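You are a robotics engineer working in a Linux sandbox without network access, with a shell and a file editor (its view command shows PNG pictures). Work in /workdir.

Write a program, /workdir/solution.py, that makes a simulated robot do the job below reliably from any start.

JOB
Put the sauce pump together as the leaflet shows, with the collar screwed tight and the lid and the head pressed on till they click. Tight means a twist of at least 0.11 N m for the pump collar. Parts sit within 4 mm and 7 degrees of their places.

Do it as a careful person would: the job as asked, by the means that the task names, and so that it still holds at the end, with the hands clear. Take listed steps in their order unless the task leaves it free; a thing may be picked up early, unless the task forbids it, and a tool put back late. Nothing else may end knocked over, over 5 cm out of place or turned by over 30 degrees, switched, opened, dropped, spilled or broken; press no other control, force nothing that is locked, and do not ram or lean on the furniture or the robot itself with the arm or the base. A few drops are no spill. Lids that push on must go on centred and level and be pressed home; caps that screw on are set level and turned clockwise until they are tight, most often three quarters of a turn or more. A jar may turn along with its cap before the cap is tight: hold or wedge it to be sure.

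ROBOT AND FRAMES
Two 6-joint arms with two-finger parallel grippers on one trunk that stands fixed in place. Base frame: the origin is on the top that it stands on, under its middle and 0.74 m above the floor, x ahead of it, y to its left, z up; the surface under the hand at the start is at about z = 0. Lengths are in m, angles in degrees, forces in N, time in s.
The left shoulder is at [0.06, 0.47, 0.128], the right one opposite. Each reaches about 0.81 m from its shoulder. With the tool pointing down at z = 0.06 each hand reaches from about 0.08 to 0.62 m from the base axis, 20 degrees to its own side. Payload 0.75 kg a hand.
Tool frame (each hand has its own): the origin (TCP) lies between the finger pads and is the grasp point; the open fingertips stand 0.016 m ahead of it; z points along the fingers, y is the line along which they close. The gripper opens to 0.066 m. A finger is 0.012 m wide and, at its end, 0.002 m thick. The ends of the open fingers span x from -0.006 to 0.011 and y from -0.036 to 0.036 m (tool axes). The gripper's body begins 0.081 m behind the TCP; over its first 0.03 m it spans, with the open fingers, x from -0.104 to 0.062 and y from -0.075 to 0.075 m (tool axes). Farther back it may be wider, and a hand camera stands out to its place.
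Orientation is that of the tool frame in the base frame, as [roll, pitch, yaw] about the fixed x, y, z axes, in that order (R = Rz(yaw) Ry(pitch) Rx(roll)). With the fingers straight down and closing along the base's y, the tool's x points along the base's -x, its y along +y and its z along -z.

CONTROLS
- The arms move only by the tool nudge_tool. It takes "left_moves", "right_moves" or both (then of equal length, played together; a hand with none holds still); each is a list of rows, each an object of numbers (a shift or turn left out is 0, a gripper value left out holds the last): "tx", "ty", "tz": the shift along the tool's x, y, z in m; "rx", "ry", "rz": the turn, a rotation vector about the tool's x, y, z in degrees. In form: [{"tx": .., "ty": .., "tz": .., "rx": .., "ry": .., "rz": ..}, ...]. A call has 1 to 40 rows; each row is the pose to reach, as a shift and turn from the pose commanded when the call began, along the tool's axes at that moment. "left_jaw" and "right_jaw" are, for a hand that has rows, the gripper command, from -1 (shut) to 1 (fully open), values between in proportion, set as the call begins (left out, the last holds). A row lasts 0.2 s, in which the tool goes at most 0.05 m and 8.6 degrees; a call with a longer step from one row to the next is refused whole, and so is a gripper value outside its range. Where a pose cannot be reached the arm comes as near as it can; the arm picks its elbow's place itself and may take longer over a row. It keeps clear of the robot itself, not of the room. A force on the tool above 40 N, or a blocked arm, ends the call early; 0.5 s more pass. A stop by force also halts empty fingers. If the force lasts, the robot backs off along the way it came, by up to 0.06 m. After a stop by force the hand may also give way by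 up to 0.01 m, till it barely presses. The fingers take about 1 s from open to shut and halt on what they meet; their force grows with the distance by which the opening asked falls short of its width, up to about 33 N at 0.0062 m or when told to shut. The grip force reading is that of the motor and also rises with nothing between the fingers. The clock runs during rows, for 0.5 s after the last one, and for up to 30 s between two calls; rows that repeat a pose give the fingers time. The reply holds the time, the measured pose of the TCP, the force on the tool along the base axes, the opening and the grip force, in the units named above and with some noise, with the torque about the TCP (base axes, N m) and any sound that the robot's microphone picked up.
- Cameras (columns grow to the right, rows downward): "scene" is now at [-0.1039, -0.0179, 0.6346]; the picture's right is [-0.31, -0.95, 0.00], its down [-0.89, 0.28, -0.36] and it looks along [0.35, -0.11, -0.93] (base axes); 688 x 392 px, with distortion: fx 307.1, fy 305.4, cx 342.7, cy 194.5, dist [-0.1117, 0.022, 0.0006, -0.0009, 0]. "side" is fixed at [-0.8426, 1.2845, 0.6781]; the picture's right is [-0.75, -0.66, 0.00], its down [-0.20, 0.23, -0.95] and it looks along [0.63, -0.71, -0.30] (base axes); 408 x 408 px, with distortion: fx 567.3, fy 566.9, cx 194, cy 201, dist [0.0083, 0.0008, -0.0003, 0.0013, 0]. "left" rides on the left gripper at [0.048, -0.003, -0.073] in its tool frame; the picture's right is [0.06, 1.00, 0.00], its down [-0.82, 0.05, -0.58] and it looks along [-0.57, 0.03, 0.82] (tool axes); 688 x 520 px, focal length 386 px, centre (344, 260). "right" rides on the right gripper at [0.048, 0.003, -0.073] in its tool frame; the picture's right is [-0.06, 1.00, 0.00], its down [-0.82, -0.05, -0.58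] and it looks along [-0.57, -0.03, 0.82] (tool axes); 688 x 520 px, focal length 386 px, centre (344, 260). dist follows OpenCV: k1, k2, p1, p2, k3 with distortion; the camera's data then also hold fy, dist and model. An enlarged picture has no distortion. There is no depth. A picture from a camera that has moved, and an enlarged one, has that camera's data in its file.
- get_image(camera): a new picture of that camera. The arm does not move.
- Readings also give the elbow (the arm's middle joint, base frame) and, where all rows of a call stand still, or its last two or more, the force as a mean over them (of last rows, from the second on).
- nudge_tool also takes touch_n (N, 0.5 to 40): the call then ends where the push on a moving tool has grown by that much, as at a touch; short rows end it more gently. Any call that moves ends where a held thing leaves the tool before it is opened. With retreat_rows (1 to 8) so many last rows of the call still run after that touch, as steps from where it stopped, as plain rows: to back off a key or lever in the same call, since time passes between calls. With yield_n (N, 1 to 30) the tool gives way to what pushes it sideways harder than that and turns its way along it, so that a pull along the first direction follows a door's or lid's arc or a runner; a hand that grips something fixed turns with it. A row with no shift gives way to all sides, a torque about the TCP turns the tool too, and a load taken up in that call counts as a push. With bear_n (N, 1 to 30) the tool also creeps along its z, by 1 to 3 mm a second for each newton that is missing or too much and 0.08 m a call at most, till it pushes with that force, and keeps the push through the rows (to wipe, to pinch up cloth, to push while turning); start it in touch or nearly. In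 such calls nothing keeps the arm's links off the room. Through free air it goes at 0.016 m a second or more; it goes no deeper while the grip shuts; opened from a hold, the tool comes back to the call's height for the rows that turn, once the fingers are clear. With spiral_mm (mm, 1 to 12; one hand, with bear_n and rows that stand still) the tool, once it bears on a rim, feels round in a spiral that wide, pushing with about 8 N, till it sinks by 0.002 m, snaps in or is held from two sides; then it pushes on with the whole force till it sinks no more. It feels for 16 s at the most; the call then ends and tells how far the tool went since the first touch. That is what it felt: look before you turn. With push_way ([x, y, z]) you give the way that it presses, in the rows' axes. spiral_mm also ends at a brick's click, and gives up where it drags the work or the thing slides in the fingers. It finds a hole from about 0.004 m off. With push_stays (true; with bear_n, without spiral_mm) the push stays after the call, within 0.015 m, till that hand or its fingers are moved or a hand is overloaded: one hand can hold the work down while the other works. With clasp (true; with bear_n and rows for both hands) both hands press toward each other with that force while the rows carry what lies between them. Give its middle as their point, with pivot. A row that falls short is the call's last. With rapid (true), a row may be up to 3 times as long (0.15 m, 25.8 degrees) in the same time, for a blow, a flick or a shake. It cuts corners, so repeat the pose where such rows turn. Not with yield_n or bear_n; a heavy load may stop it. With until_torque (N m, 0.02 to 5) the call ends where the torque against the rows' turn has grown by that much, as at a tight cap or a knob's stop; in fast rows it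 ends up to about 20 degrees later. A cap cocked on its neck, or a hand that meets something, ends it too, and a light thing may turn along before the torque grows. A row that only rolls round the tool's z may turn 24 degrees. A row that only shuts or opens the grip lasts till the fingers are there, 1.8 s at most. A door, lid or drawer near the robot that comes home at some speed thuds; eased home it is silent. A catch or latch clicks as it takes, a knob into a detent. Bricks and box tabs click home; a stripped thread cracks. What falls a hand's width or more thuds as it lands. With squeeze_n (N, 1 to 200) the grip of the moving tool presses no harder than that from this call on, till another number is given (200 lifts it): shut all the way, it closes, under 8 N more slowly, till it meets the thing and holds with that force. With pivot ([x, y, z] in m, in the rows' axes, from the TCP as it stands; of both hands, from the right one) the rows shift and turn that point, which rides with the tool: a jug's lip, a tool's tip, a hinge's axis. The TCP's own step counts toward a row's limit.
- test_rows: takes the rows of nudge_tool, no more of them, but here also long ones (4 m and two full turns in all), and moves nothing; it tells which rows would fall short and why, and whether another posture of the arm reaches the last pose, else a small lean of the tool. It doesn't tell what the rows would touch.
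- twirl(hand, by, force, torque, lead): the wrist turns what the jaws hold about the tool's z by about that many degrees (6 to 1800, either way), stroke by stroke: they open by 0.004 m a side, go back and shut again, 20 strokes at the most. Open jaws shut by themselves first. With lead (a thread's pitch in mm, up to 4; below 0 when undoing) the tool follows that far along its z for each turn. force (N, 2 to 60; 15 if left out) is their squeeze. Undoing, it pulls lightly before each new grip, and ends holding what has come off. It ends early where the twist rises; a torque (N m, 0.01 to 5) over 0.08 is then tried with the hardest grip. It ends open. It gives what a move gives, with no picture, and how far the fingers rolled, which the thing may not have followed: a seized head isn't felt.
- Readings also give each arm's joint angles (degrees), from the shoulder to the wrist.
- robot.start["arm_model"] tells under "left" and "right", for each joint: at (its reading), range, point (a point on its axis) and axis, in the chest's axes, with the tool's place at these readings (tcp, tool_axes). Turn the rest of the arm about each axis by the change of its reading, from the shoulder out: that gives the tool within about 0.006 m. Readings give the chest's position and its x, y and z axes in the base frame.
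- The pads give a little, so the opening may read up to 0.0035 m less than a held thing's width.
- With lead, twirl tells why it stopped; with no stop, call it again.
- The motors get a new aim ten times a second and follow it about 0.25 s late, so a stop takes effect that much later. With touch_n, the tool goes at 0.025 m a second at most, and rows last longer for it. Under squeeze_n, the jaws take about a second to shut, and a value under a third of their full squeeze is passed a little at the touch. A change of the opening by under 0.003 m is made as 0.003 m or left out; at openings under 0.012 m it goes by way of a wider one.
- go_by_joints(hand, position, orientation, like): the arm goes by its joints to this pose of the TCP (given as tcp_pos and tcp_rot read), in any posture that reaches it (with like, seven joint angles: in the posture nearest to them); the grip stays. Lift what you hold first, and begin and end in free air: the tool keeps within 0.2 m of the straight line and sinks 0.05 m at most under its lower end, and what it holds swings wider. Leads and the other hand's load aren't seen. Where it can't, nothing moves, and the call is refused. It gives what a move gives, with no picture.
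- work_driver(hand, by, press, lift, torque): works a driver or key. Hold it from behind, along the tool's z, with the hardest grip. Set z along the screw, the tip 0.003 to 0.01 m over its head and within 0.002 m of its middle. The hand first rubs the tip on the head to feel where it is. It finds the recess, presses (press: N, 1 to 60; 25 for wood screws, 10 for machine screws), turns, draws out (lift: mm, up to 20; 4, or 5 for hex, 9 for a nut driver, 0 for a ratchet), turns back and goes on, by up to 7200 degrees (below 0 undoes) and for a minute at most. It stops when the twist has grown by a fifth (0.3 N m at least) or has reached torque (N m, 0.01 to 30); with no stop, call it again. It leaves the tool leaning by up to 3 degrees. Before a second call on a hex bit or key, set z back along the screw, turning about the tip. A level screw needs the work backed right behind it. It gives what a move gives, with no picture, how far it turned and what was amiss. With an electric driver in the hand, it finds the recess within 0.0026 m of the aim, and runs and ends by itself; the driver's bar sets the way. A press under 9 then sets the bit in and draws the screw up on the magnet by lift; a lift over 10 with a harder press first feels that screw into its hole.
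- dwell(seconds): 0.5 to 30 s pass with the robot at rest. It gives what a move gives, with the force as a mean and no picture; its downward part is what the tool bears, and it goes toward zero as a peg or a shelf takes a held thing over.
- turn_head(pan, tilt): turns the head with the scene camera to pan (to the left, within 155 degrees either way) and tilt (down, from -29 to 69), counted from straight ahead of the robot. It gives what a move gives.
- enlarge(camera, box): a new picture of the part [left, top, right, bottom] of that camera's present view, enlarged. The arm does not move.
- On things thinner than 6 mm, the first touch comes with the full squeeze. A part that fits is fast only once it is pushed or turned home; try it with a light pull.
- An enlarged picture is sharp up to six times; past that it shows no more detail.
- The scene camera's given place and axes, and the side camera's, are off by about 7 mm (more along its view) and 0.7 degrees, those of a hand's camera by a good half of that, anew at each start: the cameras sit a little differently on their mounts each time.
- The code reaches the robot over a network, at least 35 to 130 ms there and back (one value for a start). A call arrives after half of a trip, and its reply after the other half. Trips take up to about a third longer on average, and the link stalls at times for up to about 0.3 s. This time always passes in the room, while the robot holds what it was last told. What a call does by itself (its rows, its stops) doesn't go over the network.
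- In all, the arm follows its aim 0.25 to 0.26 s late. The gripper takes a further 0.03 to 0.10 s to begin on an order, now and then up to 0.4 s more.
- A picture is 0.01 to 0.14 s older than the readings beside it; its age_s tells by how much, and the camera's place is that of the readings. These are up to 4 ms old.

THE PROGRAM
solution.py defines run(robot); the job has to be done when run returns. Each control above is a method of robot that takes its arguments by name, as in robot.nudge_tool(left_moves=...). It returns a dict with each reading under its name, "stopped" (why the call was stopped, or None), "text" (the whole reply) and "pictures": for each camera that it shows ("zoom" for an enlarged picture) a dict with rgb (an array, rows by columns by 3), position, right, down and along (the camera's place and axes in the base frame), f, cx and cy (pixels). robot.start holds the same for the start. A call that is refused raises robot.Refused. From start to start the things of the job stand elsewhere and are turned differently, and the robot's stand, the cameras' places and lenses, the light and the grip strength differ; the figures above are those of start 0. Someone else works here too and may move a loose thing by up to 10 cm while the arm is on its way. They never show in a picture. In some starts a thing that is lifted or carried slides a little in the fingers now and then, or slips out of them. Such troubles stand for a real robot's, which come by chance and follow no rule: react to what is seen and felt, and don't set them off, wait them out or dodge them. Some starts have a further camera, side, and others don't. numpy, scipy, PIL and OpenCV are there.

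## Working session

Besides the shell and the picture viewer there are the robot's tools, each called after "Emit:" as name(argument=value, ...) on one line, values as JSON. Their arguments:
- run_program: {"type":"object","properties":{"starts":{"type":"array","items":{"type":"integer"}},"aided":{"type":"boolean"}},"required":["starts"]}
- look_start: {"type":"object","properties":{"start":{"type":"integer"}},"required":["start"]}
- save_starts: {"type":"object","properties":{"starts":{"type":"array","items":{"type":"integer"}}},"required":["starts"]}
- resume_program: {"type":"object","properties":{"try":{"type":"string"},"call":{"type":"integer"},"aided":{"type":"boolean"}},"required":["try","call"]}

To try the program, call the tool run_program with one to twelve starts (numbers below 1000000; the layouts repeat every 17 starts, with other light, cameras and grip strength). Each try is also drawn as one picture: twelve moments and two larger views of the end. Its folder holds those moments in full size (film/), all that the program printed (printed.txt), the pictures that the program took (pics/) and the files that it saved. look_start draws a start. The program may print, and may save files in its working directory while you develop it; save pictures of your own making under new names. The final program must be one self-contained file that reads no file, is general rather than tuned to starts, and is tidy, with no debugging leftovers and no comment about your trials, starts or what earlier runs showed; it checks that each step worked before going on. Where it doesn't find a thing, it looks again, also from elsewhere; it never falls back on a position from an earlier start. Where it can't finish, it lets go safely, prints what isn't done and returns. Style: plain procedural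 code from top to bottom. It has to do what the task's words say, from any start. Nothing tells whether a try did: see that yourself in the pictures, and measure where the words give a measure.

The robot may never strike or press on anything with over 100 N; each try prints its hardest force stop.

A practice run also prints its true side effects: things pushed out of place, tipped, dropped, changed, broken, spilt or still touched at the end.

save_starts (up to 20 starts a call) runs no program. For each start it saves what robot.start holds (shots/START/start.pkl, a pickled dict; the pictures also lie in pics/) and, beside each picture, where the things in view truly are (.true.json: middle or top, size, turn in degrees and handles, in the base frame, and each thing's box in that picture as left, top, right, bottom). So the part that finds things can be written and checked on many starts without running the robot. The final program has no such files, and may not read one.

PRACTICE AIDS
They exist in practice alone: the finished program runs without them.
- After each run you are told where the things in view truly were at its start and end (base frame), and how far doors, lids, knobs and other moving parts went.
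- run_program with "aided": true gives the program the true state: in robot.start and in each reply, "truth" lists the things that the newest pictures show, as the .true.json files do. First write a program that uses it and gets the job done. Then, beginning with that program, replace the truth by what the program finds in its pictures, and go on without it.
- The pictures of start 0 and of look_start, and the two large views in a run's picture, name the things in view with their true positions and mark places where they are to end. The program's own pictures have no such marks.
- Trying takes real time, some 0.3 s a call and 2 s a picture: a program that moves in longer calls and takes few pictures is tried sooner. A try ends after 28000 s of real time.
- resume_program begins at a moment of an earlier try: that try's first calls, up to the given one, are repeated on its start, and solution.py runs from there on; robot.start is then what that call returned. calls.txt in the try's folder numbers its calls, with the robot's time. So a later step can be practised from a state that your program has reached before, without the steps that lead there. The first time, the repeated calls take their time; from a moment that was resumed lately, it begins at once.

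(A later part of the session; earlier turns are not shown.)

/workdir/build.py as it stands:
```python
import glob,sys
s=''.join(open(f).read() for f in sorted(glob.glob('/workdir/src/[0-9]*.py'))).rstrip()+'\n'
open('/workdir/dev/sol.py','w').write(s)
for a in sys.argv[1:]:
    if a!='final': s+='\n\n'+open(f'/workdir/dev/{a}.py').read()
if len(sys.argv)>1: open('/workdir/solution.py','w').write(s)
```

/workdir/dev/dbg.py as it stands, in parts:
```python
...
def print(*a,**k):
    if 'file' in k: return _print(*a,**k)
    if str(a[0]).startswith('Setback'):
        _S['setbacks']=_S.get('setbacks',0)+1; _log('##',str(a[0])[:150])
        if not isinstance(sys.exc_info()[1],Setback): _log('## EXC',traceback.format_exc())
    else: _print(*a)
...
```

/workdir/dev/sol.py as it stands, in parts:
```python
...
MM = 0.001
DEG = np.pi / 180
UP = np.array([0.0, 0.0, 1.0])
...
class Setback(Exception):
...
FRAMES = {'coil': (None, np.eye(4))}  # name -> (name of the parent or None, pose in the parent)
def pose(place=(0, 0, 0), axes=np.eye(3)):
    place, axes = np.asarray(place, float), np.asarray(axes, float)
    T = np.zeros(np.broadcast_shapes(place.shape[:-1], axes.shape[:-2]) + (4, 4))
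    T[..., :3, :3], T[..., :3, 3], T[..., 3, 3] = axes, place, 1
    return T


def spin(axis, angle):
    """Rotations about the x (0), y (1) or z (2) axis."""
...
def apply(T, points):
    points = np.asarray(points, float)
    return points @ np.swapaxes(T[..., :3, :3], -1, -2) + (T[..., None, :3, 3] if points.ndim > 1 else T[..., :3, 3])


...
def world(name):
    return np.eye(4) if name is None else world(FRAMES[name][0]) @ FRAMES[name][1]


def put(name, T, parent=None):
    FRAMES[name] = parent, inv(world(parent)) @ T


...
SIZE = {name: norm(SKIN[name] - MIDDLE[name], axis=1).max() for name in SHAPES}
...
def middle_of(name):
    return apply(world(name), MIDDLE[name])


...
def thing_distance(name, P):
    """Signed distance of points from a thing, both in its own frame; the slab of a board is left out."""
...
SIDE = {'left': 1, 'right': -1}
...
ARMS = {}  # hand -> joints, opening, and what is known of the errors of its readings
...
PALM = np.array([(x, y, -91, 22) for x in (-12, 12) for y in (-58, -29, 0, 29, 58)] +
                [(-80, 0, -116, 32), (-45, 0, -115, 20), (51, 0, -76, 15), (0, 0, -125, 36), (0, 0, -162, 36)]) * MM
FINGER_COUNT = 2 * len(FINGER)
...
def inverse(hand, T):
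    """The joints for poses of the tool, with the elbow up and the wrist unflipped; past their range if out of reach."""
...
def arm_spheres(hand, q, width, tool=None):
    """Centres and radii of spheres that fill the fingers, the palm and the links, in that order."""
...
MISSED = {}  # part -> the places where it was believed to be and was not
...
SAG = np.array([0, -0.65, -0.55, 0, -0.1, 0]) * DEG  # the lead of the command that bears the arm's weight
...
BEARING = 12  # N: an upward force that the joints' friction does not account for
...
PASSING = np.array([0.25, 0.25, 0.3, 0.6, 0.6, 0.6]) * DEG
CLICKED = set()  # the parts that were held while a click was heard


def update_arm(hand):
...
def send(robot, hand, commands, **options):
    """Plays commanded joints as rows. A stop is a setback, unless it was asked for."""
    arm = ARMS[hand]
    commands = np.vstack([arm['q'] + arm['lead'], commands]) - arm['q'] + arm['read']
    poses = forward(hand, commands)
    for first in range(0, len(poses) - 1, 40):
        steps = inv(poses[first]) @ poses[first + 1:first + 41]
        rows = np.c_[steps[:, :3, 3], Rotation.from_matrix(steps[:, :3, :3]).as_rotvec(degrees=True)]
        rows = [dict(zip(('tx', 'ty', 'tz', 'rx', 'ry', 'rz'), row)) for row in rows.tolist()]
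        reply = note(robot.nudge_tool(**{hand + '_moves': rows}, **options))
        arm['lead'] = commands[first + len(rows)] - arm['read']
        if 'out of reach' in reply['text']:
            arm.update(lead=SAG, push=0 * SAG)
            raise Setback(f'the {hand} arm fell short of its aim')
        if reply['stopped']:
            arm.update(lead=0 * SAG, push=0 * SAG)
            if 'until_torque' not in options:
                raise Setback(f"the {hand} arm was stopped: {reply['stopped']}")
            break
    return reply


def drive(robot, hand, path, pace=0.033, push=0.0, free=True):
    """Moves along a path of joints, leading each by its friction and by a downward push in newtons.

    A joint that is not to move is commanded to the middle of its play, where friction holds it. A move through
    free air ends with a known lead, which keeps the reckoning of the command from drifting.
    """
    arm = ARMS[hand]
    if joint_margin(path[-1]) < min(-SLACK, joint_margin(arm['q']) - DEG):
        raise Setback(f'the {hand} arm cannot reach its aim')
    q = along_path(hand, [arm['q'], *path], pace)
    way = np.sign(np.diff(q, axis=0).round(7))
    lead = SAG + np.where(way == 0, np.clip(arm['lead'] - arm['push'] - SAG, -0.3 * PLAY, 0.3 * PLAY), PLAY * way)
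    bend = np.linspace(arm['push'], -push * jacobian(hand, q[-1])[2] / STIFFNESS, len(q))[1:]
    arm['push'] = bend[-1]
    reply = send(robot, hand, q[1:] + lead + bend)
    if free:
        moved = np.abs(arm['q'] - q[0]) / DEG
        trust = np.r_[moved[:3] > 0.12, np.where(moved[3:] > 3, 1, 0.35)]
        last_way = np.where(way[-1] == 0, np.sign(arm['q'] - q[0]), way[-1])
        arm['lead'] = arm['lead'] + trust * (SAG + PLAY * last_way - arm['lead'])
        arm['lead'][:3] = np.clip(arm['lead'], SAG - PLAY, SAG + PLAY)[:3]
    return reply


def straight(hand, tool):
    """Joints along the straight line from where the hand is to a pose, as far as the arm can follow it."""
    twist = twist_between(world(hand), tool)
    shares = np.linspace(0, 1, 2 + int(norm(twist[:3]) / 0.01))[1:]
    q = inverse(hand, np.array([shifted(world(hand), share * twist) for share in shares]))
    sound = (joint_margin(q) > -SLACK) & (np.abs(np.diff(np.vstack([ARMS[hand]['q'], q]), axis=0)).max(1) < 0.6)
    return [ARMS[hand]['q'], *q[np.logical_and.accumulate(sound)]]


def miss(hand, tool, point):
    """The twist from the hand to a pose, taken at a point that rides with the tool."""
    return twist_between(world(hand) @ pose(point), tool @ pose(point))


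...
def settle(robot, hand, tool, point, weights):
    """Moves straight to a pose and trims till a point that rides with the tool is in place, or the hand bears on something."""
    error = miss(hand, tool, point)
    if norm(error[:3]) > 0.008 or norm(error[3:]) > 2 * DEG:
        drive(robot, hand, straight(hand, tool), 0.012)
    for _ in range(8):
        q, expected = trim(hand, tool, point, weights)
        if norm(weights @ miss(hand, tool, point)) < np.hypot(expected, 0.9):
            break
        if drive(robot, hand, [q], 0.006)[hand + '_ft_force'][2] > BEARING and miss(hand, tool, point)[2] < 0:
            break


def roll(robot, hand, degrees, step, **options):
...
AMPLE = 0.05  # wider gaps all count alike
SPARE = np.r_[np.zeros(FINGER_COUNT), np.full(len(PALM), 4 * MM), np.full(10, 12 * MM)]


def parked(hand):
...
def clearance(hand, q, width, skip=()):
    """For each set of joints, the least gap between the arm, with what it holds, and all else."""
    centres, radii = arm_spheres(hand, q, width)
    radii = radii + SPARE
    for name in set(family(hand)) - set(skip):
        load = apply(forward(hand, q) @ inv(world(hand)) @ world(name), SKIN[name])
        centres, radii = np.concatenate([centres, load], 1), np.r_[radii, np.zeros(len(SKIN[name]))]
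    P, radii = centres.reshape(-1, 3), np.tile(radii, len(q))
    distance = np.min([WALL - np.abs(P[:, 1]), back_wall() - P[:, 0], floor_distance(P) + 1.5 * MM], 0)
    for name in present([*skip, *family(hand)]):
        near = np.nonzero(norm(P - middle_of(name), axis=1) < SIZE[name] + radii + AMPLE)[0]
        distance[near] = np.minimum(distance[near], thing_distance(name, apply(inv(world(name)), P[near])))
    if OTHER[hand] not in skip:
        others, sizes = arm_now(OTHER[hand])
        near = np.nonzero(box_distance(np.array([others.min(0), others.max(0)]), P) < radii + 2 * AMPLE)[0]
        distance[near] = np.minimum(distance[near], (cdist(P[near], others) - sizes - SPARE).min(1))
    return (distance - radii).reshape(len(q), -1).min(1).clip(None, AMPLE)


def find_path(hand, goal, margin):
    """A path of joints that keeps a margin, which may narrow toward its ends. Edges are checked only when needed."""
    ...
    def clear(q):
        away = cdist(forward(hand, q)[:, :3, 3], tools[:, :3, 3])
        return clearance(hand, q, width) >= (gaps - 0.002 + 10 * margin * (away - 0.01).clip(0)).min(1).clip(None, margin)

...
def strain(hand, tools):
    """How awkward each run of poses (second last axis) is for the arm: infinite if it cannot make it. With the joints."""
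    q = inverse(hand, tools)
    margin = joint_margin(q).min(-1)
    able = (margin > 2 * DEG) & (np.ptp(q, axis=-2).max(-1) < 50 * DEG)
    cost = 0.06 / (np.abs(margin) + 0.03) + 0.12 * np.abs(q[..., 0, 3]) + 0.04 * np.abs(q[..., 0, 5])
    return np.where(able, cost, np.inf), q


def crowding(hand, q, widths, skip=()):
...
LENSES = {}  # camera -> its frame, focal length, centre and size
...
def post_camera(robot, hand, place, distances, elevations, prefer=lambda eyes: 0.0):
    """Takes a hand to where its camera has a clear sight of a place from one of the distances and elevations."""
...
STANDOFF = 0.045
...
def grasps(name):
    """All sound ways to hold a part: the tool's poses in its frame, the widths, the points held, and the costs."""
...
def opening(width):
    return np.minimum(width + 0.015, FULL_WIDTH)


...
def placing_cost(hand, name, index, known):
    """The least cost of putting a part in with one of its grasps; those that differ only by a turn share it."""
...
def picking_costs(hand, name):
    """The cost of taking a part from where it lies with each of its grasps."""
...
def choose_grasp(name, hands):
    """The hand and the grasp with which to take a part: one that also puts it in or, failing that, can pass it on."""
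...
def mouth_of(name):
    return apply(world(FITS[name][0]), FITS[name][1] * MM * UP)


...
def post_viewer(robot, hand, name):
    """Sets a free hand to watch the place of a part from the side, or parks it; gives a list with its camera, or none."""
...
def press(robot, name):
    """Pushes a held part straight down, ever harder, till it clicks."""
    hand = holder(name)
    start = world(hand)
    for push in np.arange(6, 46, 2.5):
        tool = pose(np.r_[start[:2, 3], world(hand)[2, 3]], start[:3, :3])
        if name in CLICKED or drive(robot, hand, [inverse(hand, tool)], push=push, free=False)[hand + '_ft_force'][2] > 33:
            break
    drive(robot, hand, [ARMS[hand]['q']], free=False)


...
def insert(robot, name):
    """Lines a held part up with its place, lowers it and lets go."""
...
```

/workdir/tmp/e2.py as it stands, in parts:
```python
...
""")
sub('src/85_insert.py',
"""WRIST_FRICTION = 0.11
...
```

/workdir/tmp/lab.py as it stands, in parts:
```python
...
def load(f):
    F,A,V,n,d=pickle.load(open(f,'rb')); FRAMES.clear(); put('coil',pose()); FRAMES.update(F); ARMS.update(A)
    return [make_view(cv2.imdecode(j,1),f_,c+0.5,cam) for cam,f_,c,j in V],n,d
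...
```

View /workdir/runs/036_start612/now_scene.png

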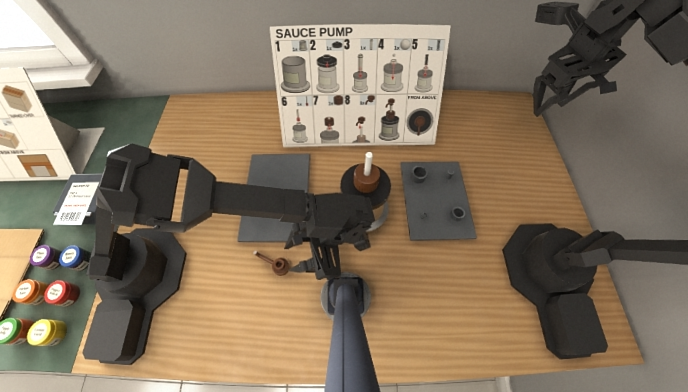

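```bash
cd /workdir && cat > tmp/pole.py <<'E'
import sys; sys.path.insert(0,'dev')
from sol import *
np.set_printoptions(precision=3,suppress=True,linewidth=200)
put('pole', pose(axes=spin(1, -11 * DEG)))
for hand in SIDE: ARMS[hand]=dict(errors=np.zeros(15))
for p,r in (([0.0804, 0.1072, 0.0456],[-179.1, -44.5, 103.2]),([0.0792, 0.1104, 0.0456],[179.2, -46.5, 103.9])):
    T=pose(p,Rotation.from_euler('xyz',r,degrees=True).as_matrix()); q=inverse('left',T); print(np.degrees(q))
    c,rad=arm_spheres('left',q,0.047)
    d=thing_distance('pole',apply(inv(world('pole')),c))-rad
    for i in np.argsort(d)[:6]: print(i,i-FINGER_COUNT,c[i],rad[i],round(d[i],4),SPARE[i], apply(inv(T),c[i]))
E
python3 tmp/pole.py; grep -rh "robot's body" runs/*/log.txt | cut -c1-250 | head -20; sed -n 205,235p runs/035_start612/calls.txt | tr '\n' ';'
```

```text
[-83.652  38.702  78.335  -5.957 107.093  -6.662]
80 0 [0.042 0.023 0.103] 0.022 0.0154 0.004 [-0.012 -0.058 -0.091]
85 5 [0.038 0.04  0.12 ] 0.022 0.0227 0.004 [ 0.012 -0.058 -0.091]
79 -1 [0.045 0.044 0.07 ] 0.0073 0.0271 0.0 [-0.021 -0.05  -0.054]
78 -2 [0.046 0.054 0.065] 0.0063999999999999994 0.0297 0.0 [-0.018 -0.046 -0.044]
77 -3 [0.048 0.063 0.06 ] 0.0055 0.0327 0.0 [-0.015 -0.042 -0.034]
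76 -4 [0.049 0.072 0.055] 0.00469 0.0364 0.0 [-0.012 -0.039 -0.025]
[-84.15   39.544  77.818  -5.32  108.857  -7.277]
80 0 [0.039 0.025 0.099] 0.022 0.0128 0.004 [-0.012 -0.058 -0.091]
85 5 [0.035 0.041 0.116] 0.022 0.0204 0.004 [ 0.012 -0.058 -0.091]
79 -1 [0.043 0.047 0.067] 0.0073 0.0253 0.0 [-0.021 -0.05  -0.054]
78 -2 [0.044 0.056 0.063] 0.0063999999999999994 0.0285 0.0 [-0.018 -0.046 -0.044]
77 -3 [0.046 0.066 0.058] 0.0055 0.0322 0.0 [-0.015 -0.043 -0.034]
76 -4 [0.047 0.075 0.054] 0.00469 0.0369 0.0 [-0.012 -0.039 -0.025]
 368/ 558 c253        TEXT nudge_tool ["right hand out of reach, approached as far as the arm can: row 21 (row 21: the arm would meet the robot's body; short by 0.004 m and 3.0 degrees)"] None
 369/ 559 c254        TEXT nudge_tool ["right hand out of reach, approached as far as the arm can: row 6 (row 6: the arm would meet the robot's body; short by 0.001 m and 4.0 degrees)"] None
 377/ 564 c259      TEXT nudge_tool ["right hand out of reach, approached as far as the arm can: row 1 (row 1: the arm would meet the robot's body; short by 0.027 m and 8.0 degrees)"] None
 389/ 605 c272       TEXT nudge_tool ["right hand out of reach, approached as far as the arm can: row 7 (row 7: the arm would meet the robot's body; short by 0.006 m and 0.0 degrees)", 'stops so far: 1, the hardest at 40 N'] None
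 461/ 659 c341        TEXT nudge_tool ["right hand out of reach, approached as far as the arm can: row 11 (row 11: the arm would meet the robot's body; short by 0.001 m and 3.0 degrees)"] None
 463/ 660 c342        TEXT nudge_tool ["right hand out of reach, approached as far as the arm can: row 5 (row 5: the arm would meet the robot's body; short by 0.002 m and 3.0 degrees)"] None
 380/ 548 c271        TEXT nudge_tool ["right hand out of reach, approached as far as the arm can: row 16 (row 16: the arm would meet the robot's body; short by 0.001 m and 5.0 degrees)", 'stops so far: 3, the hardest at 55 N'] None
 381/ 549 c272        TEXT nudge_tool ["right hand out of reach, approached as far as the arm can: row 5 (row 5: the arm would meet the robot's body; short by 0.003 m and 3.0 degrees)", 'stops so far: 3, the hardest at 55 N'] None
 382/ 549 c273        TEXT nudge_tool ["right hand out of reach, approached as far as the arm can: row 1 (row 1: the arm would meet the robot's body; short by 0.015 m and 4.0 degrees)", 'stops so far: 3, the hardest at 55 N'] None
 383/ 550 c274        TEXT nudge_tool ["right hand out of reach, approached as far as the arm can: row 1 (row 1: the arm would meet the robot's body; short by 0.015 m and 4.0 degrees)", 'stops so far: 3, the hardest at 55 N'] None
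 384/ 550 c275        TEXT nudge_tool ["right hand out of reach, approached as far as the arm can: row 1 (row 1: the arm would meet the robot's body; short by 0.014 m and 4.0 degrees)", 'stops so far: 3, the hardest at 55 N'] None
 384/ 550 c276        TEXT nudge_tool ["right hand out of reach, approached as far as the arm can: row 1 (row 1: the arm would meet the robot's body; short by 0.014 m and 4.0 degrees)", 'stops so far: 3, the hardest at 55 N'] None
 385/ 551 c277        TEXT nudge_tool ["right hand out of reach, approached as far as the arm can: row 1 (row 1: the arm would meet the robot's body; short by 0.015 m and 4.0 degrees)", 'stops so far: 3, the hardest at 55 N'] None
 386/ 551 c278        TEXT nudge_tool ["right hand out of reach, approached as far as the arm can: row 1 (row 1: the arm would meet the robot's body; short by 0.014 m and 4.0 degrees)", 'stops so far: 3, the hardest at 55 N'] None
 387/ 552 c279        TEXT nudge_tool ["right hand out of reach, approached as far as the arm can: row 1 (row 1: the arm would meet the robot's body; short by 0.014 m and 4.0 degrees)", 'stops so far: 3, the hardest at 55 N'] None
 389/ 553 c281        TEXT nudge_tool ["right hand out of reach, approached as far as the arm can: row 1 (row 1: the arm would meet the robot's body; short by 0.018 m and 6.0 degrees)", 'stops so far: 3, the hardest at 55 N'] None
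 390/ 554 c282        TEXT nudge_tool ["right hand out of reach, approached as far as the arm can: row 1 (row 1: the arm would meet the robot's body; short by 0.021 m and 6.0 degrees)", 'stops so far: 3, the hardest at 55 N'] None
 391/ 554 c283        TEXT nudge_tool ["right hand out of reach, approached as far as the arm can: row 1 (row 1: the arm would meet the robot's body; short by 0.02 m and 6.0 degrees)", 'stops so far: 3, the hardest at 55 N'] None
 391/ 555 c284        TEXT nudge_tool ["right hand out of reach, approached as far as the arm can: row 1 (row 1: the arm would meet the robot's body; short by 0.018 m and 6.0 degrees)", 'stops so far: 3, the hardest at 55 N'] None
 392/ 556 c285        TEXT nudge_tool ["right hand out of reach, approached as far as the arm can: row 1 (row 1: the arm would meet the robot's body; short by 0.019 m and 6.0 degrees)", 'stops so far: 3, the hardest at 55 N'] None
205 303.9 s nudge_tool;206 304.0 s enlarge;207 304.6 s enlarge;208 308.3 s nudge_tool;209 308.4 s enlarge;210 308.5 s enlarge;211 308.6 s enlarge;212 308.7 s enlarge;213 308.8 s enlarge;214 308.9 s enlarge;215 309.0 s enlarge;216 309.2 s enlarge;217 309.3 s enlarge;218 319.5 s nudge_tool;219 319.6 s enlarge;220 326.5 s nudge_tool;221 326.6 s enlarge;222 332.0 s nudge_tool;223 333.6 s nudge_tool;224 335.7 s nudge_tool;225 335.8 s enlarge;226 339.5 s nudge_tool;227 340.5 s nudge_tool;228 342.6 s dwell;229 343.8 s nudge_tool;230 346.0 s nudge_tool;231 353.6 s nudge_tool;232 353.7 s enlarge;233 353.8 s enlarge;234 353.9 s enlarge;235 354.1 s enlarge;
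```

```bash
cd /workdir && grep -rc "robot's body" runs/*/log.txt | grep -v ":0"; grep -rh "out of reach" runs/0[23]*/log.txt | sed 's/.*(row [0-9]*: //; s/; short.*//' | sort | uniq -c;  grep -rc "out of reach" runs/0[23]*/log.txt | grep -v ":0"; cat > solution.py <<'E'
import cv2
def run(robot):
    print(robot.start['text'])
    for c in ('scene','left','right'):
        r=robot.get_image(camera=c); cv2.imwrite('now_%s.png'%c, r['pictures'][c]['rgb'][:,:,::-1])
E
```

```text
runs/020_start0/log.txt:3
runs/020_start11/log.txt:1
runs/020_start2/log.txt:2
runs/020_start7/log.txt:19
runs/033_start436/log.txt:1
      1 joint 5 at its end (1 is at the shoulder)
     26 the arm would meet the robot's body
runs/020_start0/log.txt:3
runs/020_start10/log.txt:1
runs/020_start11/log.txt:1
runs/020_start2/log.txt:2
runs/020_start7/log.txt:19
runs/033_start436/log.txt:1
```

Emit:
resume_program(try="035_start612", call=226)

```text
start 612: the program ran to its end; ended at 340 s after 3 calls; force stops 0; side effects: none; picture: runs/038_start612/film.png
truly, at the start (base frame, m): sauce pot middle [0.213, -0.044, 0.059], turned -116.0 degrees; pump barrel middle [0.28, -0.217, 0.073], turned -38.0 degrees; valve ball middle [0.237, -0.319, 0.007], turned 14.0 degrees; pump spring middle [0.083, -0.262, 0.01], turned -89.0 degrees; pump plunger middle [0.19, -0.27, 0.058], turned -90.0 degrees; pot lid middle [0.354, 0.262, 0.025], turned 166.0 degrees; pump collar middle [0.214, 0.135, 0.026], turned -112.0 degrees; pump head middle [0.081, 0.163, 0.016], turned -26.0 degrees; label feeder middle [0.226, 0.64, 0.038], turned -90.0 degrees; sauce pump works board middle [0.24, -0.23, 0.017], turned -90.0 degrees; sauce pump cap board middle [0.255, 0.17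, 0.009], turned -90.0 degrees; sauce pump leaflet middle [0.503, -0.043, 0.133], turned -89.0 degrees
truly, at the end (base frame, m): sauce pot middle [0.213, -0.044, 0.059], turned -116.0 degrees; pump barrel middle [0.213, -0.044, 0.094], turned -7.0 degrees; pump spring middle [0.083, -0.262, 0.01], turned -89.0 degrees; pump plunger middle [0.19, -0.27, 0.058], turned -90.0 degrees; pot lid middle [0.213, -0.044, 0.124], turned -40.0 degrees; pump collar middle [0.214, 0.135, 0.026], turned -112.0 degrees; pump head middle [0.081, 0.163, 0.016], turned -26.0 degrees; sauce pump works board middle [0.24, -0.23, 0.017], turned -90.0 degrees; sauce pump cap board middle [0.255, 0.17, 0.009], turned -90.0 degrees; label feeder middle [0.226, 0.64, 0.038], turned -90.0 degrees; sauce pump leaflet middle [0.503, -0.043, 0.133], turned -89.0 degrees
clock: 339.5
left_tcp_pos: [0.2768, 0.3615, 0.297]
left_tcp_rot: [-179.1, 2.8, 155.1]
left_ft_force: [0.6, -0.6, 0.4]
left_moment: [0.02, 0.04, -0.08]
left_width: 0.0473
left_finger_force: 0.0
left_joint angles: [25.9, -22.4, 0.0, 99.3, 0.8, 100.3, 1.1]
left_elbow: [0.0071, 0.496, 0.428]
right_tcp_pos: [0.1186, -0.2664, 0.0164]
right_tcp_rot: [179.0, -0.4, -0.3]
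right_ft_force: [0.8, -6.2, 22.1]
right_moment: [-0.5, 0.09, 0.09]
right_width: 0.0363
right_finger_force: 1.6
right_joint angles: [74.6, -9.6, 0.0, 146.1, -1.1, 44.4, -104.4]
right_elbow: [0.0621, -0.4621, 0.434]
right joints allow a turn about the tool's z of: [280.0, -70.0]
chest position: [-0.0, 0.0002, 0.1279]
chest axes: [[1.0, 0.0, 0.0001], [0.0, 1.0, -0.0002], [-0.0001, 0.0002, 1.0]]
head pan, tilt: [0.1, 62.0]
```

Emit:
resume_program(try="035_start612", call=227)

```text
start 612: the program ran to its end; ended at 341 s after 3 calls; force stops 1, the hardest at 40 N; side effects: none; picture: runs/039_start612/film.png
truly, at the start (base frame, m): sauce pot middle [0.213, -0.044, 0.059], turned -116.0 degrees; pump barrel middle [0.28, -0.217, 0.073], turned -38.0 degrees; valve ball middle [0.237, -0.319, 0.007], turned 14.0 degrees; pump spring middle [0.083, -0.262, 0.01], turned -89.0 degrees; pump plunger middle [0.19, -0.27, 0.058], turned -90.0 degrees; pot lid middle [0.354, 0.262, 0.025], turned 166.0 degrees; pump collar middle [0.214, 0.135, 0.026], turned -112.0 degrees; pump head middle [0.081, 0.163, 0.016], turned -26.0 degrees; label feeder middle [0.226, 0.64, 0.038], turned -90.0 degrees; sauce pump works board middle [0.24, -0.23, 0.017], turned -90.0 degrees; sauce pump cap board middle [0.255, 0.17, 0.009], turned -90.0 degrees; sauce pump leaflet middle [0.503, -0.043, 0.133], turned -89.0 degrees
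truly, at the end (base frame, m): sauce pot middle [0.213, -0.044, 0.059], turned -116.0 degrees; pump barrel middle [0.213, -0.044, 0.094], turned -7.0 degrees; pump spring middle [0.083, -0.265, 0.01], turned -88.0 degrees; pump plunger middle [0.19, -0.27, 0.058], turned -90.0 degrees; pot lid middle [0.213, -0.044, 0.124], turned -40.0 degrees; pump collar middle [0.214, 0.135, 0.026], turned -112.0 degrees; pump head middle [0.081, 0.163, 0.016], turned -26.0 degrees; sauce pump works board middle [0.24, -0.23, 0.017], turned -90.0 degrees; sauce pump cap board middle [0.255, 0.17, 0.009], turned -90.0 degrees; label feeder middle [0.226, 0.64, 0.038], turned -90.0 degrees; sauce pump leaflet middle [0.503, -0.043, 0.133], turned -89.0 degrees
clock: 340.5
left_tcp_pos: [0.2768, 0.3615, 0.297]
left_tcp_rot: [-179.1, 2.9, 155.1]
left_ft_force: [0.6, -0.6, 0.4]
left_mean force: [1.32, -0.17, 0.04]
left_moment: [0.01, 0.03, -0.06]
left_width: 0.0473
left_finger_force: 0.0
left_joint angles: [25.9, -22.4, 0.0, 99.3, 0.8, 100.3, 1.1]
left_elbow: [0.0069, 0.4959, 0.428]
right_tcp_pos: [0.1191, -0.269, 0.0165]
right_tcp_rot: [178.3, -0.4, 0.0]
right_ft_force: [1.6, -0.7, 0.7]
right_mean force: [-0.57, -8.9, 25.71]
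right_moment: [0.1, 0.01, 0.03]
right_width: 0.0239
right_finger_force: 0.0
right_joint angles: [74.5, -9.7, 0.0, 146.2, -1.3, 44.9, -104.6]
right_elbow: [0.0621, -0.4618, 0.4339]
right joints allow a turn about the tool's z of: [280.0, -70.0]
chest position: [-0.0, 0.0002, 0.1279]
chest axes: [[1.0, 0.0, 0.0], [0.0, 1.0, 0.0], [0.0, 0.0, 1.0]]
head pan, tilt: [0.1, 62.0]
stops so far: 1, the hardest at 40 N
stopped in row 1 (right hand): the force on the tool passed its limit at 40 N (the readings are from after the stop); the commanded pose is now the measured one
```

```bash
cd /workdir && cp keep/final_035.py solution.py && ls -d runs/03[5-9]* | tail -4
```

```text
runs/036_start612
runs/037_start612
runs/038_start612
runs/039_start612
```

```bash
cd /workdir && grep -n -B8 -A6 "robot's body" runs/033_start436/log.txt | cut -c1-260; grep -n -B3 -m1 "robot's body" runs/020_start0/log.txt runs/020_start11/log.txt runs/020_start2/log.txt runs/020_start7/log.txt | cut -c1-300
```

```text
133- 237/ 484 c172    drive right n1 push 0 want [-21.8   3.3 -10.8] short [ 1.  -1.1 -0.9] F [4.5, 15.8, 4.5] w 20.7 q [ 75.  26.  58. -18.  97. -88.]
134- 237/ 485 c173    obs 27 pot [78] pot [78] | pot [0.1 0.3 0. ] 0.0 | right [-0.4 -0.3 -0.3] 0.4 err [ 5.2 -1.2 -0. ]
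135- 237/ 486 c174    -> is_seated True cpu 0.6
136- 237/ 486 c174   SEAT ball True [0. 0. 0.] [-0. -0. -0.]
137- 237/ 486 c174  install spring
138- 237/ 486 c174   survey
139- 244/ 491 c175    drive right n1 push 0 want [  45.6 -348.6   79.6] short [-2.5  1.  -8.3] F [4.3, 3.8, 4.2] w 20.7 q [ 25. -22. 100.   0. 100.   0.]
140- 244/ 501 c184   fetch spring
141: 257/ 521 c185       TEXT nudge_tool ["right hand out of reach, approached as far as the arm can: row 23 (row 23: the arm would meet the robot's body; short by 0.005 m and 2.0 degrees)"] None
142- 257/ 521 c185  ## Setback: the right arm fell short of its aim
143- 257/ 521 c185  recover
144- 259/ 523 c186  install spring
145- 259/ 523 c186   survey
146- 264/ 527 c187    drive right n2 push 0 want [ 145.  -307.5  239.8] short [-0.1 -3.1 -4.5] F [5.5, 2.5, 5.3] w 20.7 q [ 25. -22. 100.   0. 100.   0.]
147- 264/ 535 c196   fetch spring
runs/020_start0/log.txt-213- 358/ 550 c249     settle right [ 7.   1.9 -8.9] 1.7 -> [0.6 1.1 0.9] 0.9 in 1
runs/020_start0/log.txt-214- 360/ 551 c250     settle right [  9.6   1.5 -34. ] 0.9 -> [-1.3  0.3 -0.6] 0.4 in 1
runs/020_start0/log.txt-215- 360/ 554 c251     obs 48 spring [53 50] pot [0 0] | spring [ 0.4 -0.3  0.1] 28.6 | right [-1.1 -0.3 -0.4] 0.3 err [ 2.8 -2.   0.1]
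runs/020_start0/log.txt:216: 368/ 558 c253        TEXT nudge_tool ["right hand out of reach, approached as far as the arm can: row 21 (row 21: the arm would meet the robot's body; short by 0.004 m and 3.0 degrees)"] None
--
runs/020_start11/log.txt-253- 385/ 602 c270        TEXT nudge_tool ['stops so far: 1, the hardest at 40 N'] None
runs/020_start11/log.txt-254- 387/ 604 c271       TEXT nudge_tool ['stops so far: 1, the hardest at 40 N'] None
runs/020_start11/log.txt-255- 387/ 604 c271    jaws {'right_jaw': -0.18} 0.0475 0.0274
runs/020_start11/log.txt:256: 389/ 605 c272       TEXT nudge_tool ["right hand out of reach, approached as far as the arm can: row 7 (row 7: the arm would meet the robot's body; short by 0.006 m and 0.0 degrees)", 'stops so far: 1, the hardest at 40 N'] None
--
runs/020_start2/log.txt-269- 454/ 654 c337     settle right [ -2.    1.3 -12.1] 1.0 -> [ 0.9 -0.7 -0.3] 0.6 in 2
runs/020_start2/log.txt-270- 456/ 654 c338     settle right [  1.7  -0.6 -36.3] 0.6 -> [-0.3 -0.9 -0. ] 0.8 in 1
runs/020_start2/log.txt-271- 456/ 657 c339     obs 47 spring [76 51] pot [0 0] | spring [ 0.4 -0.6  0.3] 30.2 | right [ 0.6 -0.1  0.7] 0.0 err [ 0.5 -2.4  0.8]
runs/020_start2/log.txt:272: 461/ 659 c341        TEXT nudge_tool ["right hand out of reach, approached as far as the arm can: row 11 (row 11: the arm would meet the robot's body; short by 0.001 m and 3.0 degrees)"] None
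--
runs/020_start7/log.txt-251- 375/ 543 c269        TEXT nudge_tool ['stops so far: 3, the hardest at 55 N'] None
runs/020_start7/log.txt-252- 375/ 543 c269     settle right [  0.   -1.5 -36.8] 0.6 -> [1.  0.5 0.4] 0.8 in 1
runs/020_start7/log.txt-253- 375/ 545 c270     obs 37 spring [48 48] pot [0 0] | spring [-0.1  0.1  0. ] 29.6 | right [-0.  -0.3 -0. ] 0.1 err [-1.3  0.8  0.5]
runs/020_start7/log.txt:254: 380/ 548 c271        TEXT nudge_tool ["right hand out of reach, approached as far as the arm can: row 16 (row 16: the arm would meet the robot's body; short by 0.001 m and 5.0 degrees)", 'stops so far: 3, the hardest at 55 N'] None
```

```bash
cd /workdir && python3 - <<'E'
import re
def sub(f,a,b):
    s=open(f).read(); assert s.count(a)==1,(f,a,s.count(a)); open(f,'w').write(s.replace(a,b))
sub('src/55_paths.py',"""SPARE = np.r_[np.zeros(FINGER_COUNT), np.full(len(PALM), 4 * MM), np.full(10, 12 * MM)]
""","""SPARE = np.r_[np.zeros(FINGER_COUNT), np.full(len(PALM), 4 * MM), np.full(10, 12 * MM)]
BERTH = dict.fromkeys(('pole', 'left base', 'right base'), 0.02)  # which the robot keeps from its own body
""")
sub('src/55_paths.py',"""        near = np.nonzero(norm(P - middle_of(name), axis=1) < SIZE[name] + radii + AMPLE)[0]
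        distance[near] = np.minimum(distance[near], thing_distance(name, apply(inv(world(name)), P[near])))
""","""        berth = BERTH.get(name, 0)
        near = np.nonzero(norm(P - middle_of(name), axis=1) < SIZE[name] + berth + radii + AMPLE)[0]
        distance[near] = np.minimum(distance[near], thing_distance(name, apply(inv(world(name)), P[near])) - berth)
""")
sub('src/55_paths.py',"""    cost = 0.06 / (np.abs(margin) + 0.03) + 0.12 * np.abs(q[..., 0, 3]) + 0.04 * np.abs(q[..., 0, 5])
""","""    cost = 0.06 / (np.abs(margin) + 0.03) + 0.12 * np.abs(q[..., 0, 3]) + 0.04 * np.abs(q[..., 0, 5])
    for joints in BALKED[hand]:
        cost = cost + (np.abs(q - joints).max(-1) < 20 * DEG).any(-1)
""")
sub('src/50_motion.py',"""CLICKED = set()  # the parts that were held while a click was heard
""","""CLICKED = set()  # the parts that were held while a click was heard
BALKED = {hand: [] for hand in SIDE}  # the joints at which an arm was stopped or fell short
""")
sub('src/50_motion.py',"""            arm.update(lead=SAG, push=0 * SAG)
            raise""","""            arm.update(lead=SAG, push=0 * SAG)
            BALKED[hand].append(arm['q'])
            raise""")
sub('src/50_motion.py',"""            if 'until_torque' not in options:
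                raise""","""            if 'until_torque' not in options:
                BALKED[hand].append(arm['q'])
                raise""")
sub('src/50_motion.py',"""    if free:
        moved =""","""    if free and reply[hand + '_ft_force'][2] < BEARING:
        moved =""")
sub('src/50_motion.py',"""    \"\"\"Moves straight to a pose and trims till a point that rides with the tool is in place, or the hand bears on something.\"\"\"
""","""    \"\"\"Moves straight to a pose and trims till a point that rides with the tool is in place, or the hand rests on something.\"\"\"
""")
sub('src/50_motion.py',"""and miss(hand, tool, point)[2] < 0:
            break
""","""and miss(hand, tool, point)[2] < 0:
            relax(robot, hand)
            break
""")
sub('src/50_motion.py',"""def straight(hand, tool):""","""def relax(robot, hand):
    \"\"\"Ends a push by commanding the arm to where it is.\"\"\"
    drive(robot, hand, [ARMS[hand]['q']], free=False)


def straight(hand, tool):""")
s=open('src/85_insert.py').read(); print(s.count("drive(robot, hand, [ARMS[hand]['q']], free=False)"))
open('src/85_insert.py','w').write(s.replace("drive(robot, hand, [ARMS[hand]['q']], free=False)","relax(robot, hand)"))
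E
python3 build.py && python3 dev/tidy.py
cat > tmp/berth.py <<'E'
import sys,glob,pickle,re; sys.path.insert(0,'dev')
import sol
from sol import *
from multiprocessing import Pool
np.set_printoptions(precision=0,suppress=True,linewidth=200)
def job(a):
    d,c,name=a
    F,A,L,C=pickle.load(open('%s/s%04d.pkl'%(d,c),'rb')); FRAMES.clear(); FRAMES.update(F); ARMS.update(A); LENSES.update(L)
    out=[]
    for b in (0,0.02):
        FRAMES.clear(); FRAMES.update(F); MISSED.clear()
        for k in BERTH: BERTH[k]=b
        try: hand,i=choose_grasp(name,SIDE)
        except Setback: out.append(None); continue
        T=world(name)@grasps(name)[0][i]; q=inverse(hand,np.stack([T@pose(-STANDOFF*UP),T,pose(STANDOFF*UP)@T]))
        cc,r=arm_spheres(hand,q,opening(grasps(name)[1][i])); g={k:(thing_distance(k,apply(inv(world(k)),cc.reshape(-1,3))).reshape(3,-1)-r).min() for k in BERTH}
        out.append((hand,int(i),round(float(picking_costs(hand,name)[i]),2),round(float(placing_cost(hand,name,i,{})),2),min(g,key=g.get),round(min(g.values())*1000)))
    return d[5:],name,(F[name][1][:3,3]*1000).round(),out
jobs=[]
for d in sorted(glob.glob('runs/03[34]_start*')):
    for m in re.finditer(r' c(\d+) +fetch (\w+)',open(d+'/log.txt').read()):
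        F=pickle.load(open('%s/s%04d.pkl'%(d,int(m[1])),'rb'))[0]
        if m[2] in F and F[m[2]][0] is None and F[m[2]][1][0,3]<0.16: jobs.append((d,int(m[1]),m[2]))
print(len(jobs))
with Pool(4) as p:
    for r in p.imap(job,jobs):
        if r[3][0] is None or r[3][1] is None or r[3][0][:2]!=r[3][1][:2] or r[3][0][5]<35: print(*r)
E
nproc; time OMP_NUM_THREADS=1 python3 tmp/berth.py
```

```text
2
unused top run
1996 lines
[]
[] 0
2
36
033_start425 head [ 65. 142.  31.] [('left', 808, 3.42, inf, 'pole', 9), ('left', 4324, 3.44, inf, 'pole', 32)]
033_start436 head [ 61. 130.  31.] [('left', 2835, 3.38, inf, 'pole', 12), ('left', 3125, 3.44, inf, 'pole', 30)]
033_start442 spring [  51. -256.   10.] [('right', 5151, 2.09, 3.37, 'right base', 61), ('right', 12036, 2.14, 3.33, 'right base', 61)]
033_start459 head [ 77. 145.  31.] [('left', 808, 3.36, inf, 'pole', 13), ('left', 2909, 3.44, inf, 'pole', 51)]
034_start517 spring [  19. -144.   10.] [('right', 6902, 1.89, 3.5, 'pole', 27), ('right', 6906, 2.07, 3.34, 'pole', 44)]
034_start517 head [ 87. 100.   8.] [('right', 1163, 1.48, 0.41, 'pole', 18), ('right', 2872, 1.52, 0.43, 'pole', 56)]
real	1m48.570s
user	3m13.229s
sys	0m15.328s
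```

```bash
cd /workdir && sed -n 140,160p runs/033_start436/log.txt | cut -c1-220; cat > tmp/b2.py <<'E'
import sys,glob,pickle,re; sys.path.insert(0,'dev')
from sol import *
np.set_printoptions(precision=0,suppress=True,linewidth=200)
F,A,L,C=pickle.load(open('runs/033_start436/s0184.pkl','rb')); FRAMES.clear(); FRAMES.update(F); ARMS.update(A); LENSES.update(L)
name='spring'; print(world(name)[:3,3]*1000, middle_of(name)*1000, A['right']['errors'][:6]/DEG,A['right']['errors'][6:9]*1000)
for b in (0,0.02):
    for k in BERTH: BERTH[k]=b
    hand,i=choose_grasp(name,SIDE)
    T=world(name)@grasps(name)[0][i]; q=inverse(hand,np.stack([T@pose(-STANDOFF*UP),T,pose(STANDOFF*UP)@T])); print(q/DEG)
    for qq in (q,q-A[hand]['errors'][:6]):
        cc,r=arm_spheres(hand,qq,opening(grasps(name)[1][i])); g={k:(thing_distance(k,apply(inv(world(k)),cc.reshape(-1,3))).reshape(3,-1)-r) for k in BERTH}
        print({k:((v.min(1)*1000).round(),v.argmin(1)-FINGER_COUNT) for k,v in g.items()})
E
python3 tmp/b2.py
```

```text
 244/ 501 c184   fetch spring
 257/ 521 c185       TEXT nudge_tool ["right hand out of reach, approached as far as the arm can: row 23 (row 23: the arm would meet the robot's body; short by 0.005 m and 2.0 degrees)"] None
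 257/ 521 c185  ## Setback: the right arm fell short of its aim
 257/ 521 c185  recover
 259/ 523 c186  install spring
 259/ 523 c186   survey
 264/ 527 c187    drive right n2 push 0 want [ 145.  -307.5  239.8] short [-0.1 -3.1 -4.5] F [5.5, 2.5, 5.3] w 20.7 q [ 25. -22. 100.   0. 100.   0.]
 264/ 535 c196   fetch spring
 274/ 546 c197    drive right n1 push 0 want [ -85.2  215.3 -226.2] short [ 0.9 -1.6  1.2] F [1.9, 1.8, 3.4] w 20.7 q [ 67.   6. 114.   1.  61. 131.]
 274/ 549 c198    obs 28 spring [50] pot [72] | spring [-0.5  2.5 -1.7] 1.3 | right [-0.4 -1.1 -0.5] 1.1 | pot [ 0.4 -0.6  0. ] 0.0 err [-1.6 -0.3  3. ]
 285/ 560 c199    drive right n2 push 0 want [ 1.   3.  -5.6] short [0.1 0.6 0.5] F [-0.1, 3.0, 4.6] w 20.7 q [ 60.   4. 120.  17.  51. -65.]
 285/ 565 c200    obs 29 spring [49] pot [74] | spring [ 0.6 -0.7 -0.2] 1.0 | right [-0.4  0.4  0.3] 0.3 | pot [0.1 0.7 0. ] 0.0 err [-1.1 -1.7  2.7]
 285/ 571 c200    close_on right spring 3587
 290/ 575 c201     jaws {'right_jaw': 0.07} 0.0479 0.0357
 292/ 577 c202     settle right [ 0.   2.1 -8.2] 1.9 -> [ 0.7 -0.3 -0.4] 0.2 in 1
 294/ 579 c203     settle right [ -4.8   7.4 -35.1] 0.2 -> [-0.4 -0.6 -1.2] 0.5 in 1
 294/ 583 c204     obs 30 spring [48 49] pot [73  0] | spring [-0.1  0.4 -0.6] 0.2 | right [-0.6 -0.2  0.2] 0.5 | pot [0. 0. 0.] 0.0 err [-1.2 -1.4  2.1]
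 298/ 585 c205     settle right [ 0.1 -0.  -2.1] 0.6 -> [ 0.1 -0.2 -2.1] 0.6 in 1
 299/ 587 c206     jaws {'right_jaw': -1.0, 'squeeze_n': 200} 0.0479 0.0183
 299/ 587 c206    lift spring
 303/ 592 c208     settle right [ 0.   0.  53.3] 0.0 -> [ 0.6  0.1 -0.3] 0.9 in 2
[ 202. -153.   15.] [ 185. -119.   15.] [-0. -0. -0.  1.  0. -2.] [ 6. -2.  2.]
[[ 92.  45.  68. -28. 106. -17.]
 [ 89.  43.  78. -28.  97. -15.]
 [ 89.  38.  77. -29. 103. -18.]]
{'pole': (array([19., 19., 42.]), array([ 4,  4, 20])), 'left base': (array([264., 287., 293.]), array([10, 10, 10])), 'right base': (array([89., 91., 96.]), array([24, 24, 24]))}
{'pole': (array([20., 17., 42.]), array([ 4,  4, 20])), 'left base': (array([262., 286., 291.]), array([10, 10, 10])), 'right base': (array([88., 91., 96.]), array([24, 24, 24]))}
[[ 67.   6. 114.   1.  61. 130.]
 [ 67.  11. 117.   1.  53. 130.]
 [ 67.   6. 114.   1.  61. 130.]]
{'pole': (array([178., 155., 178.]), array([12, 12, 12])), 'left base': (array([475., 466., 475.]), array([12, 12, 12])), 'right base': (array([128., 126., 128.]), array([24, 24, 24]))}
{'pole': (array([179., 157., 179.]), array([12, 12, 12])), 'left base': (array([475., 466., 475.]), array([12, 12, 12])), 'right base': (array([128., 126., 128.]), array([24, 24, 24]))}
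```

```bash
cd /workdir && sed -i "s/'right base'), 0.02)  # which the robot keeps from its own body/'right base'), 0.025)  # the gap that the robot keeps to its own body/" src/55_paths.py && python3 build.py && python3 dev/tidy.py && sed -i 's/for b in (0,0.02)/for b in (0,0.025)/' tmp/berth.py && OMP_NUM_THREADS=1 python3 tmp/berth.py; cat > tmp/b3.py <<'E'
import sys,glob,pickle,re; sys.path.insert(0,'dev')
import sol
from sol import *
np.set_printoptions(precision=0,suppress=True,linewidth=200)
d='runs/034_start517'
sol.travel=lambda r,h,q: print('   travel',h,q/DEG,'%.3f'%clearance(h,q[None],ARMS[h]['width'])[0], find_path(h,q,0.02) is not None) if np.abs(q-ARMS[h]['q']).max()>0.03 else None
for m in re.finditer(r' c(\d+) +install (\w+)',open(d+'/log.txt').read()):
    F,A,L,C=pickle.load(open('%s/s%04d.pkl'%(d,int(m[1])),'rb')); FRAMES.clear(); FRAMES.update(F); ARMS.update(A); LENSES.update(L)
    name=m[2]; print(name,world('pot')[:3,3]*1000)
    for hand in SIDE:
        print(' ',post_viewer(None,hand,name))
        if name=='ball': print('  bore',post_camera(None, hand, mouth_of(name), (0.125, 0.14, 0.16), (90,)))
E
python3 tmp/b3.py
```

```text
unused top run
1996 lines
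[]
[] 0
36
033_start425 head [ 65. 142.  31.] [('left', 808, 3.42, inf, 'pole', 9), ('left', 2909, 3.45, inf, 'pole', 40)]
033_start436 head [ 61. 130.  31.] [('left', 2835, 3.38, inf, 'pole', 12), ('left', 4438, 3.45, inf, 'pole', 41)]
033_start442 spring [  51. -256.   10.] [('right', 5151, 2.09, 3.37, 'right base', 61), ('right', 12036, 2.14, 3.33, 'right base', 61)]
033_start459 head [ 77. 145.  31.] [('left', 808, 3.36, inf, 'pole', 13), ('left', 3125, 3.43, inf, 'pole', 39)]
034_start517 spring [  19. -144.   10.] [('right', 6902, 1.89, 3.5, 'pole', 27), ('right', 6906, 2.07, 3.34, 'pole', 44)]
034_start517 head [ 87. 100.   8.] [('right', 1163, 1.48, 0.41, 'pole', 18), ('right', 2872, 1.52, 0.43, 'pole', 56)]
lid [155. -31.  -0.]
   travel left [-57.  -7. 107. -37.  58.  27.] 0.050 True
  ['left']
   travel right [ 51. -19. 120.  39.  61. -33.] 0.025 True
  ['right']
barrel [155. -32.  -0.]
   travel left [-57.  -6. 103. -36.  61.  24.] 0.050 True
  ['left']
   travel right [ 58. -14. 115.  37.  57. -27.] 0.041 True
  ['right']
ball [155. -31.  -0.]
   travel left [-57.  -7. 100. -35.  63.  22.] 0.050 True
  ['left']
   travel left [-85.  20.  64.  13.  84. 130.] 0.027 True
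  bore True
   travel right [ 57. -14. 112.  36.  60. -26.] 0.040 True
  ['right']
   travel right [  88.    9.   86.  -16.   78. -114.] 0.030 True
  bore True
spring [155. -32.  -0.]
   travel left [-52. -11. 114. -50.  55.  40.] 0.043 True
  ['left']
   travel right [ 57. -14. 112.  36.  60. -26.] 0.041 True
  ['right']
plunger [155. -29.  -0.]
   travel left [-57.  -7. 101. -35.  64.  23.] 0.036 True
  ['left']
   travel right [ 57. -13. 112.  37.  60. -26.] 0.044 True
  ['right']
collar [155. -32.  -0.]
   travel left [-64.  -9.  88. -20.  69.  34.] 0.050 True
  ['left']
   travel right [ 57. -14. 100.  33.  70. -18.] 0.040 True
  ['right']
head [155. -32.  -0.]
   travel left [-52. -12. 102. -44.  64.  29.] 0.033 True
  ['left']
   travel right [ 57. -14. 100.  33.  71. -18.] 0.040 True
  ['right']
```

```bash
cd /workdir && rm -rf src_v35 && cp -r src src_v35 && python3 build.py dbg && df -h /workdir | tail -1
```

```text
/dev/vda        252G   22G   60G  27% /
```

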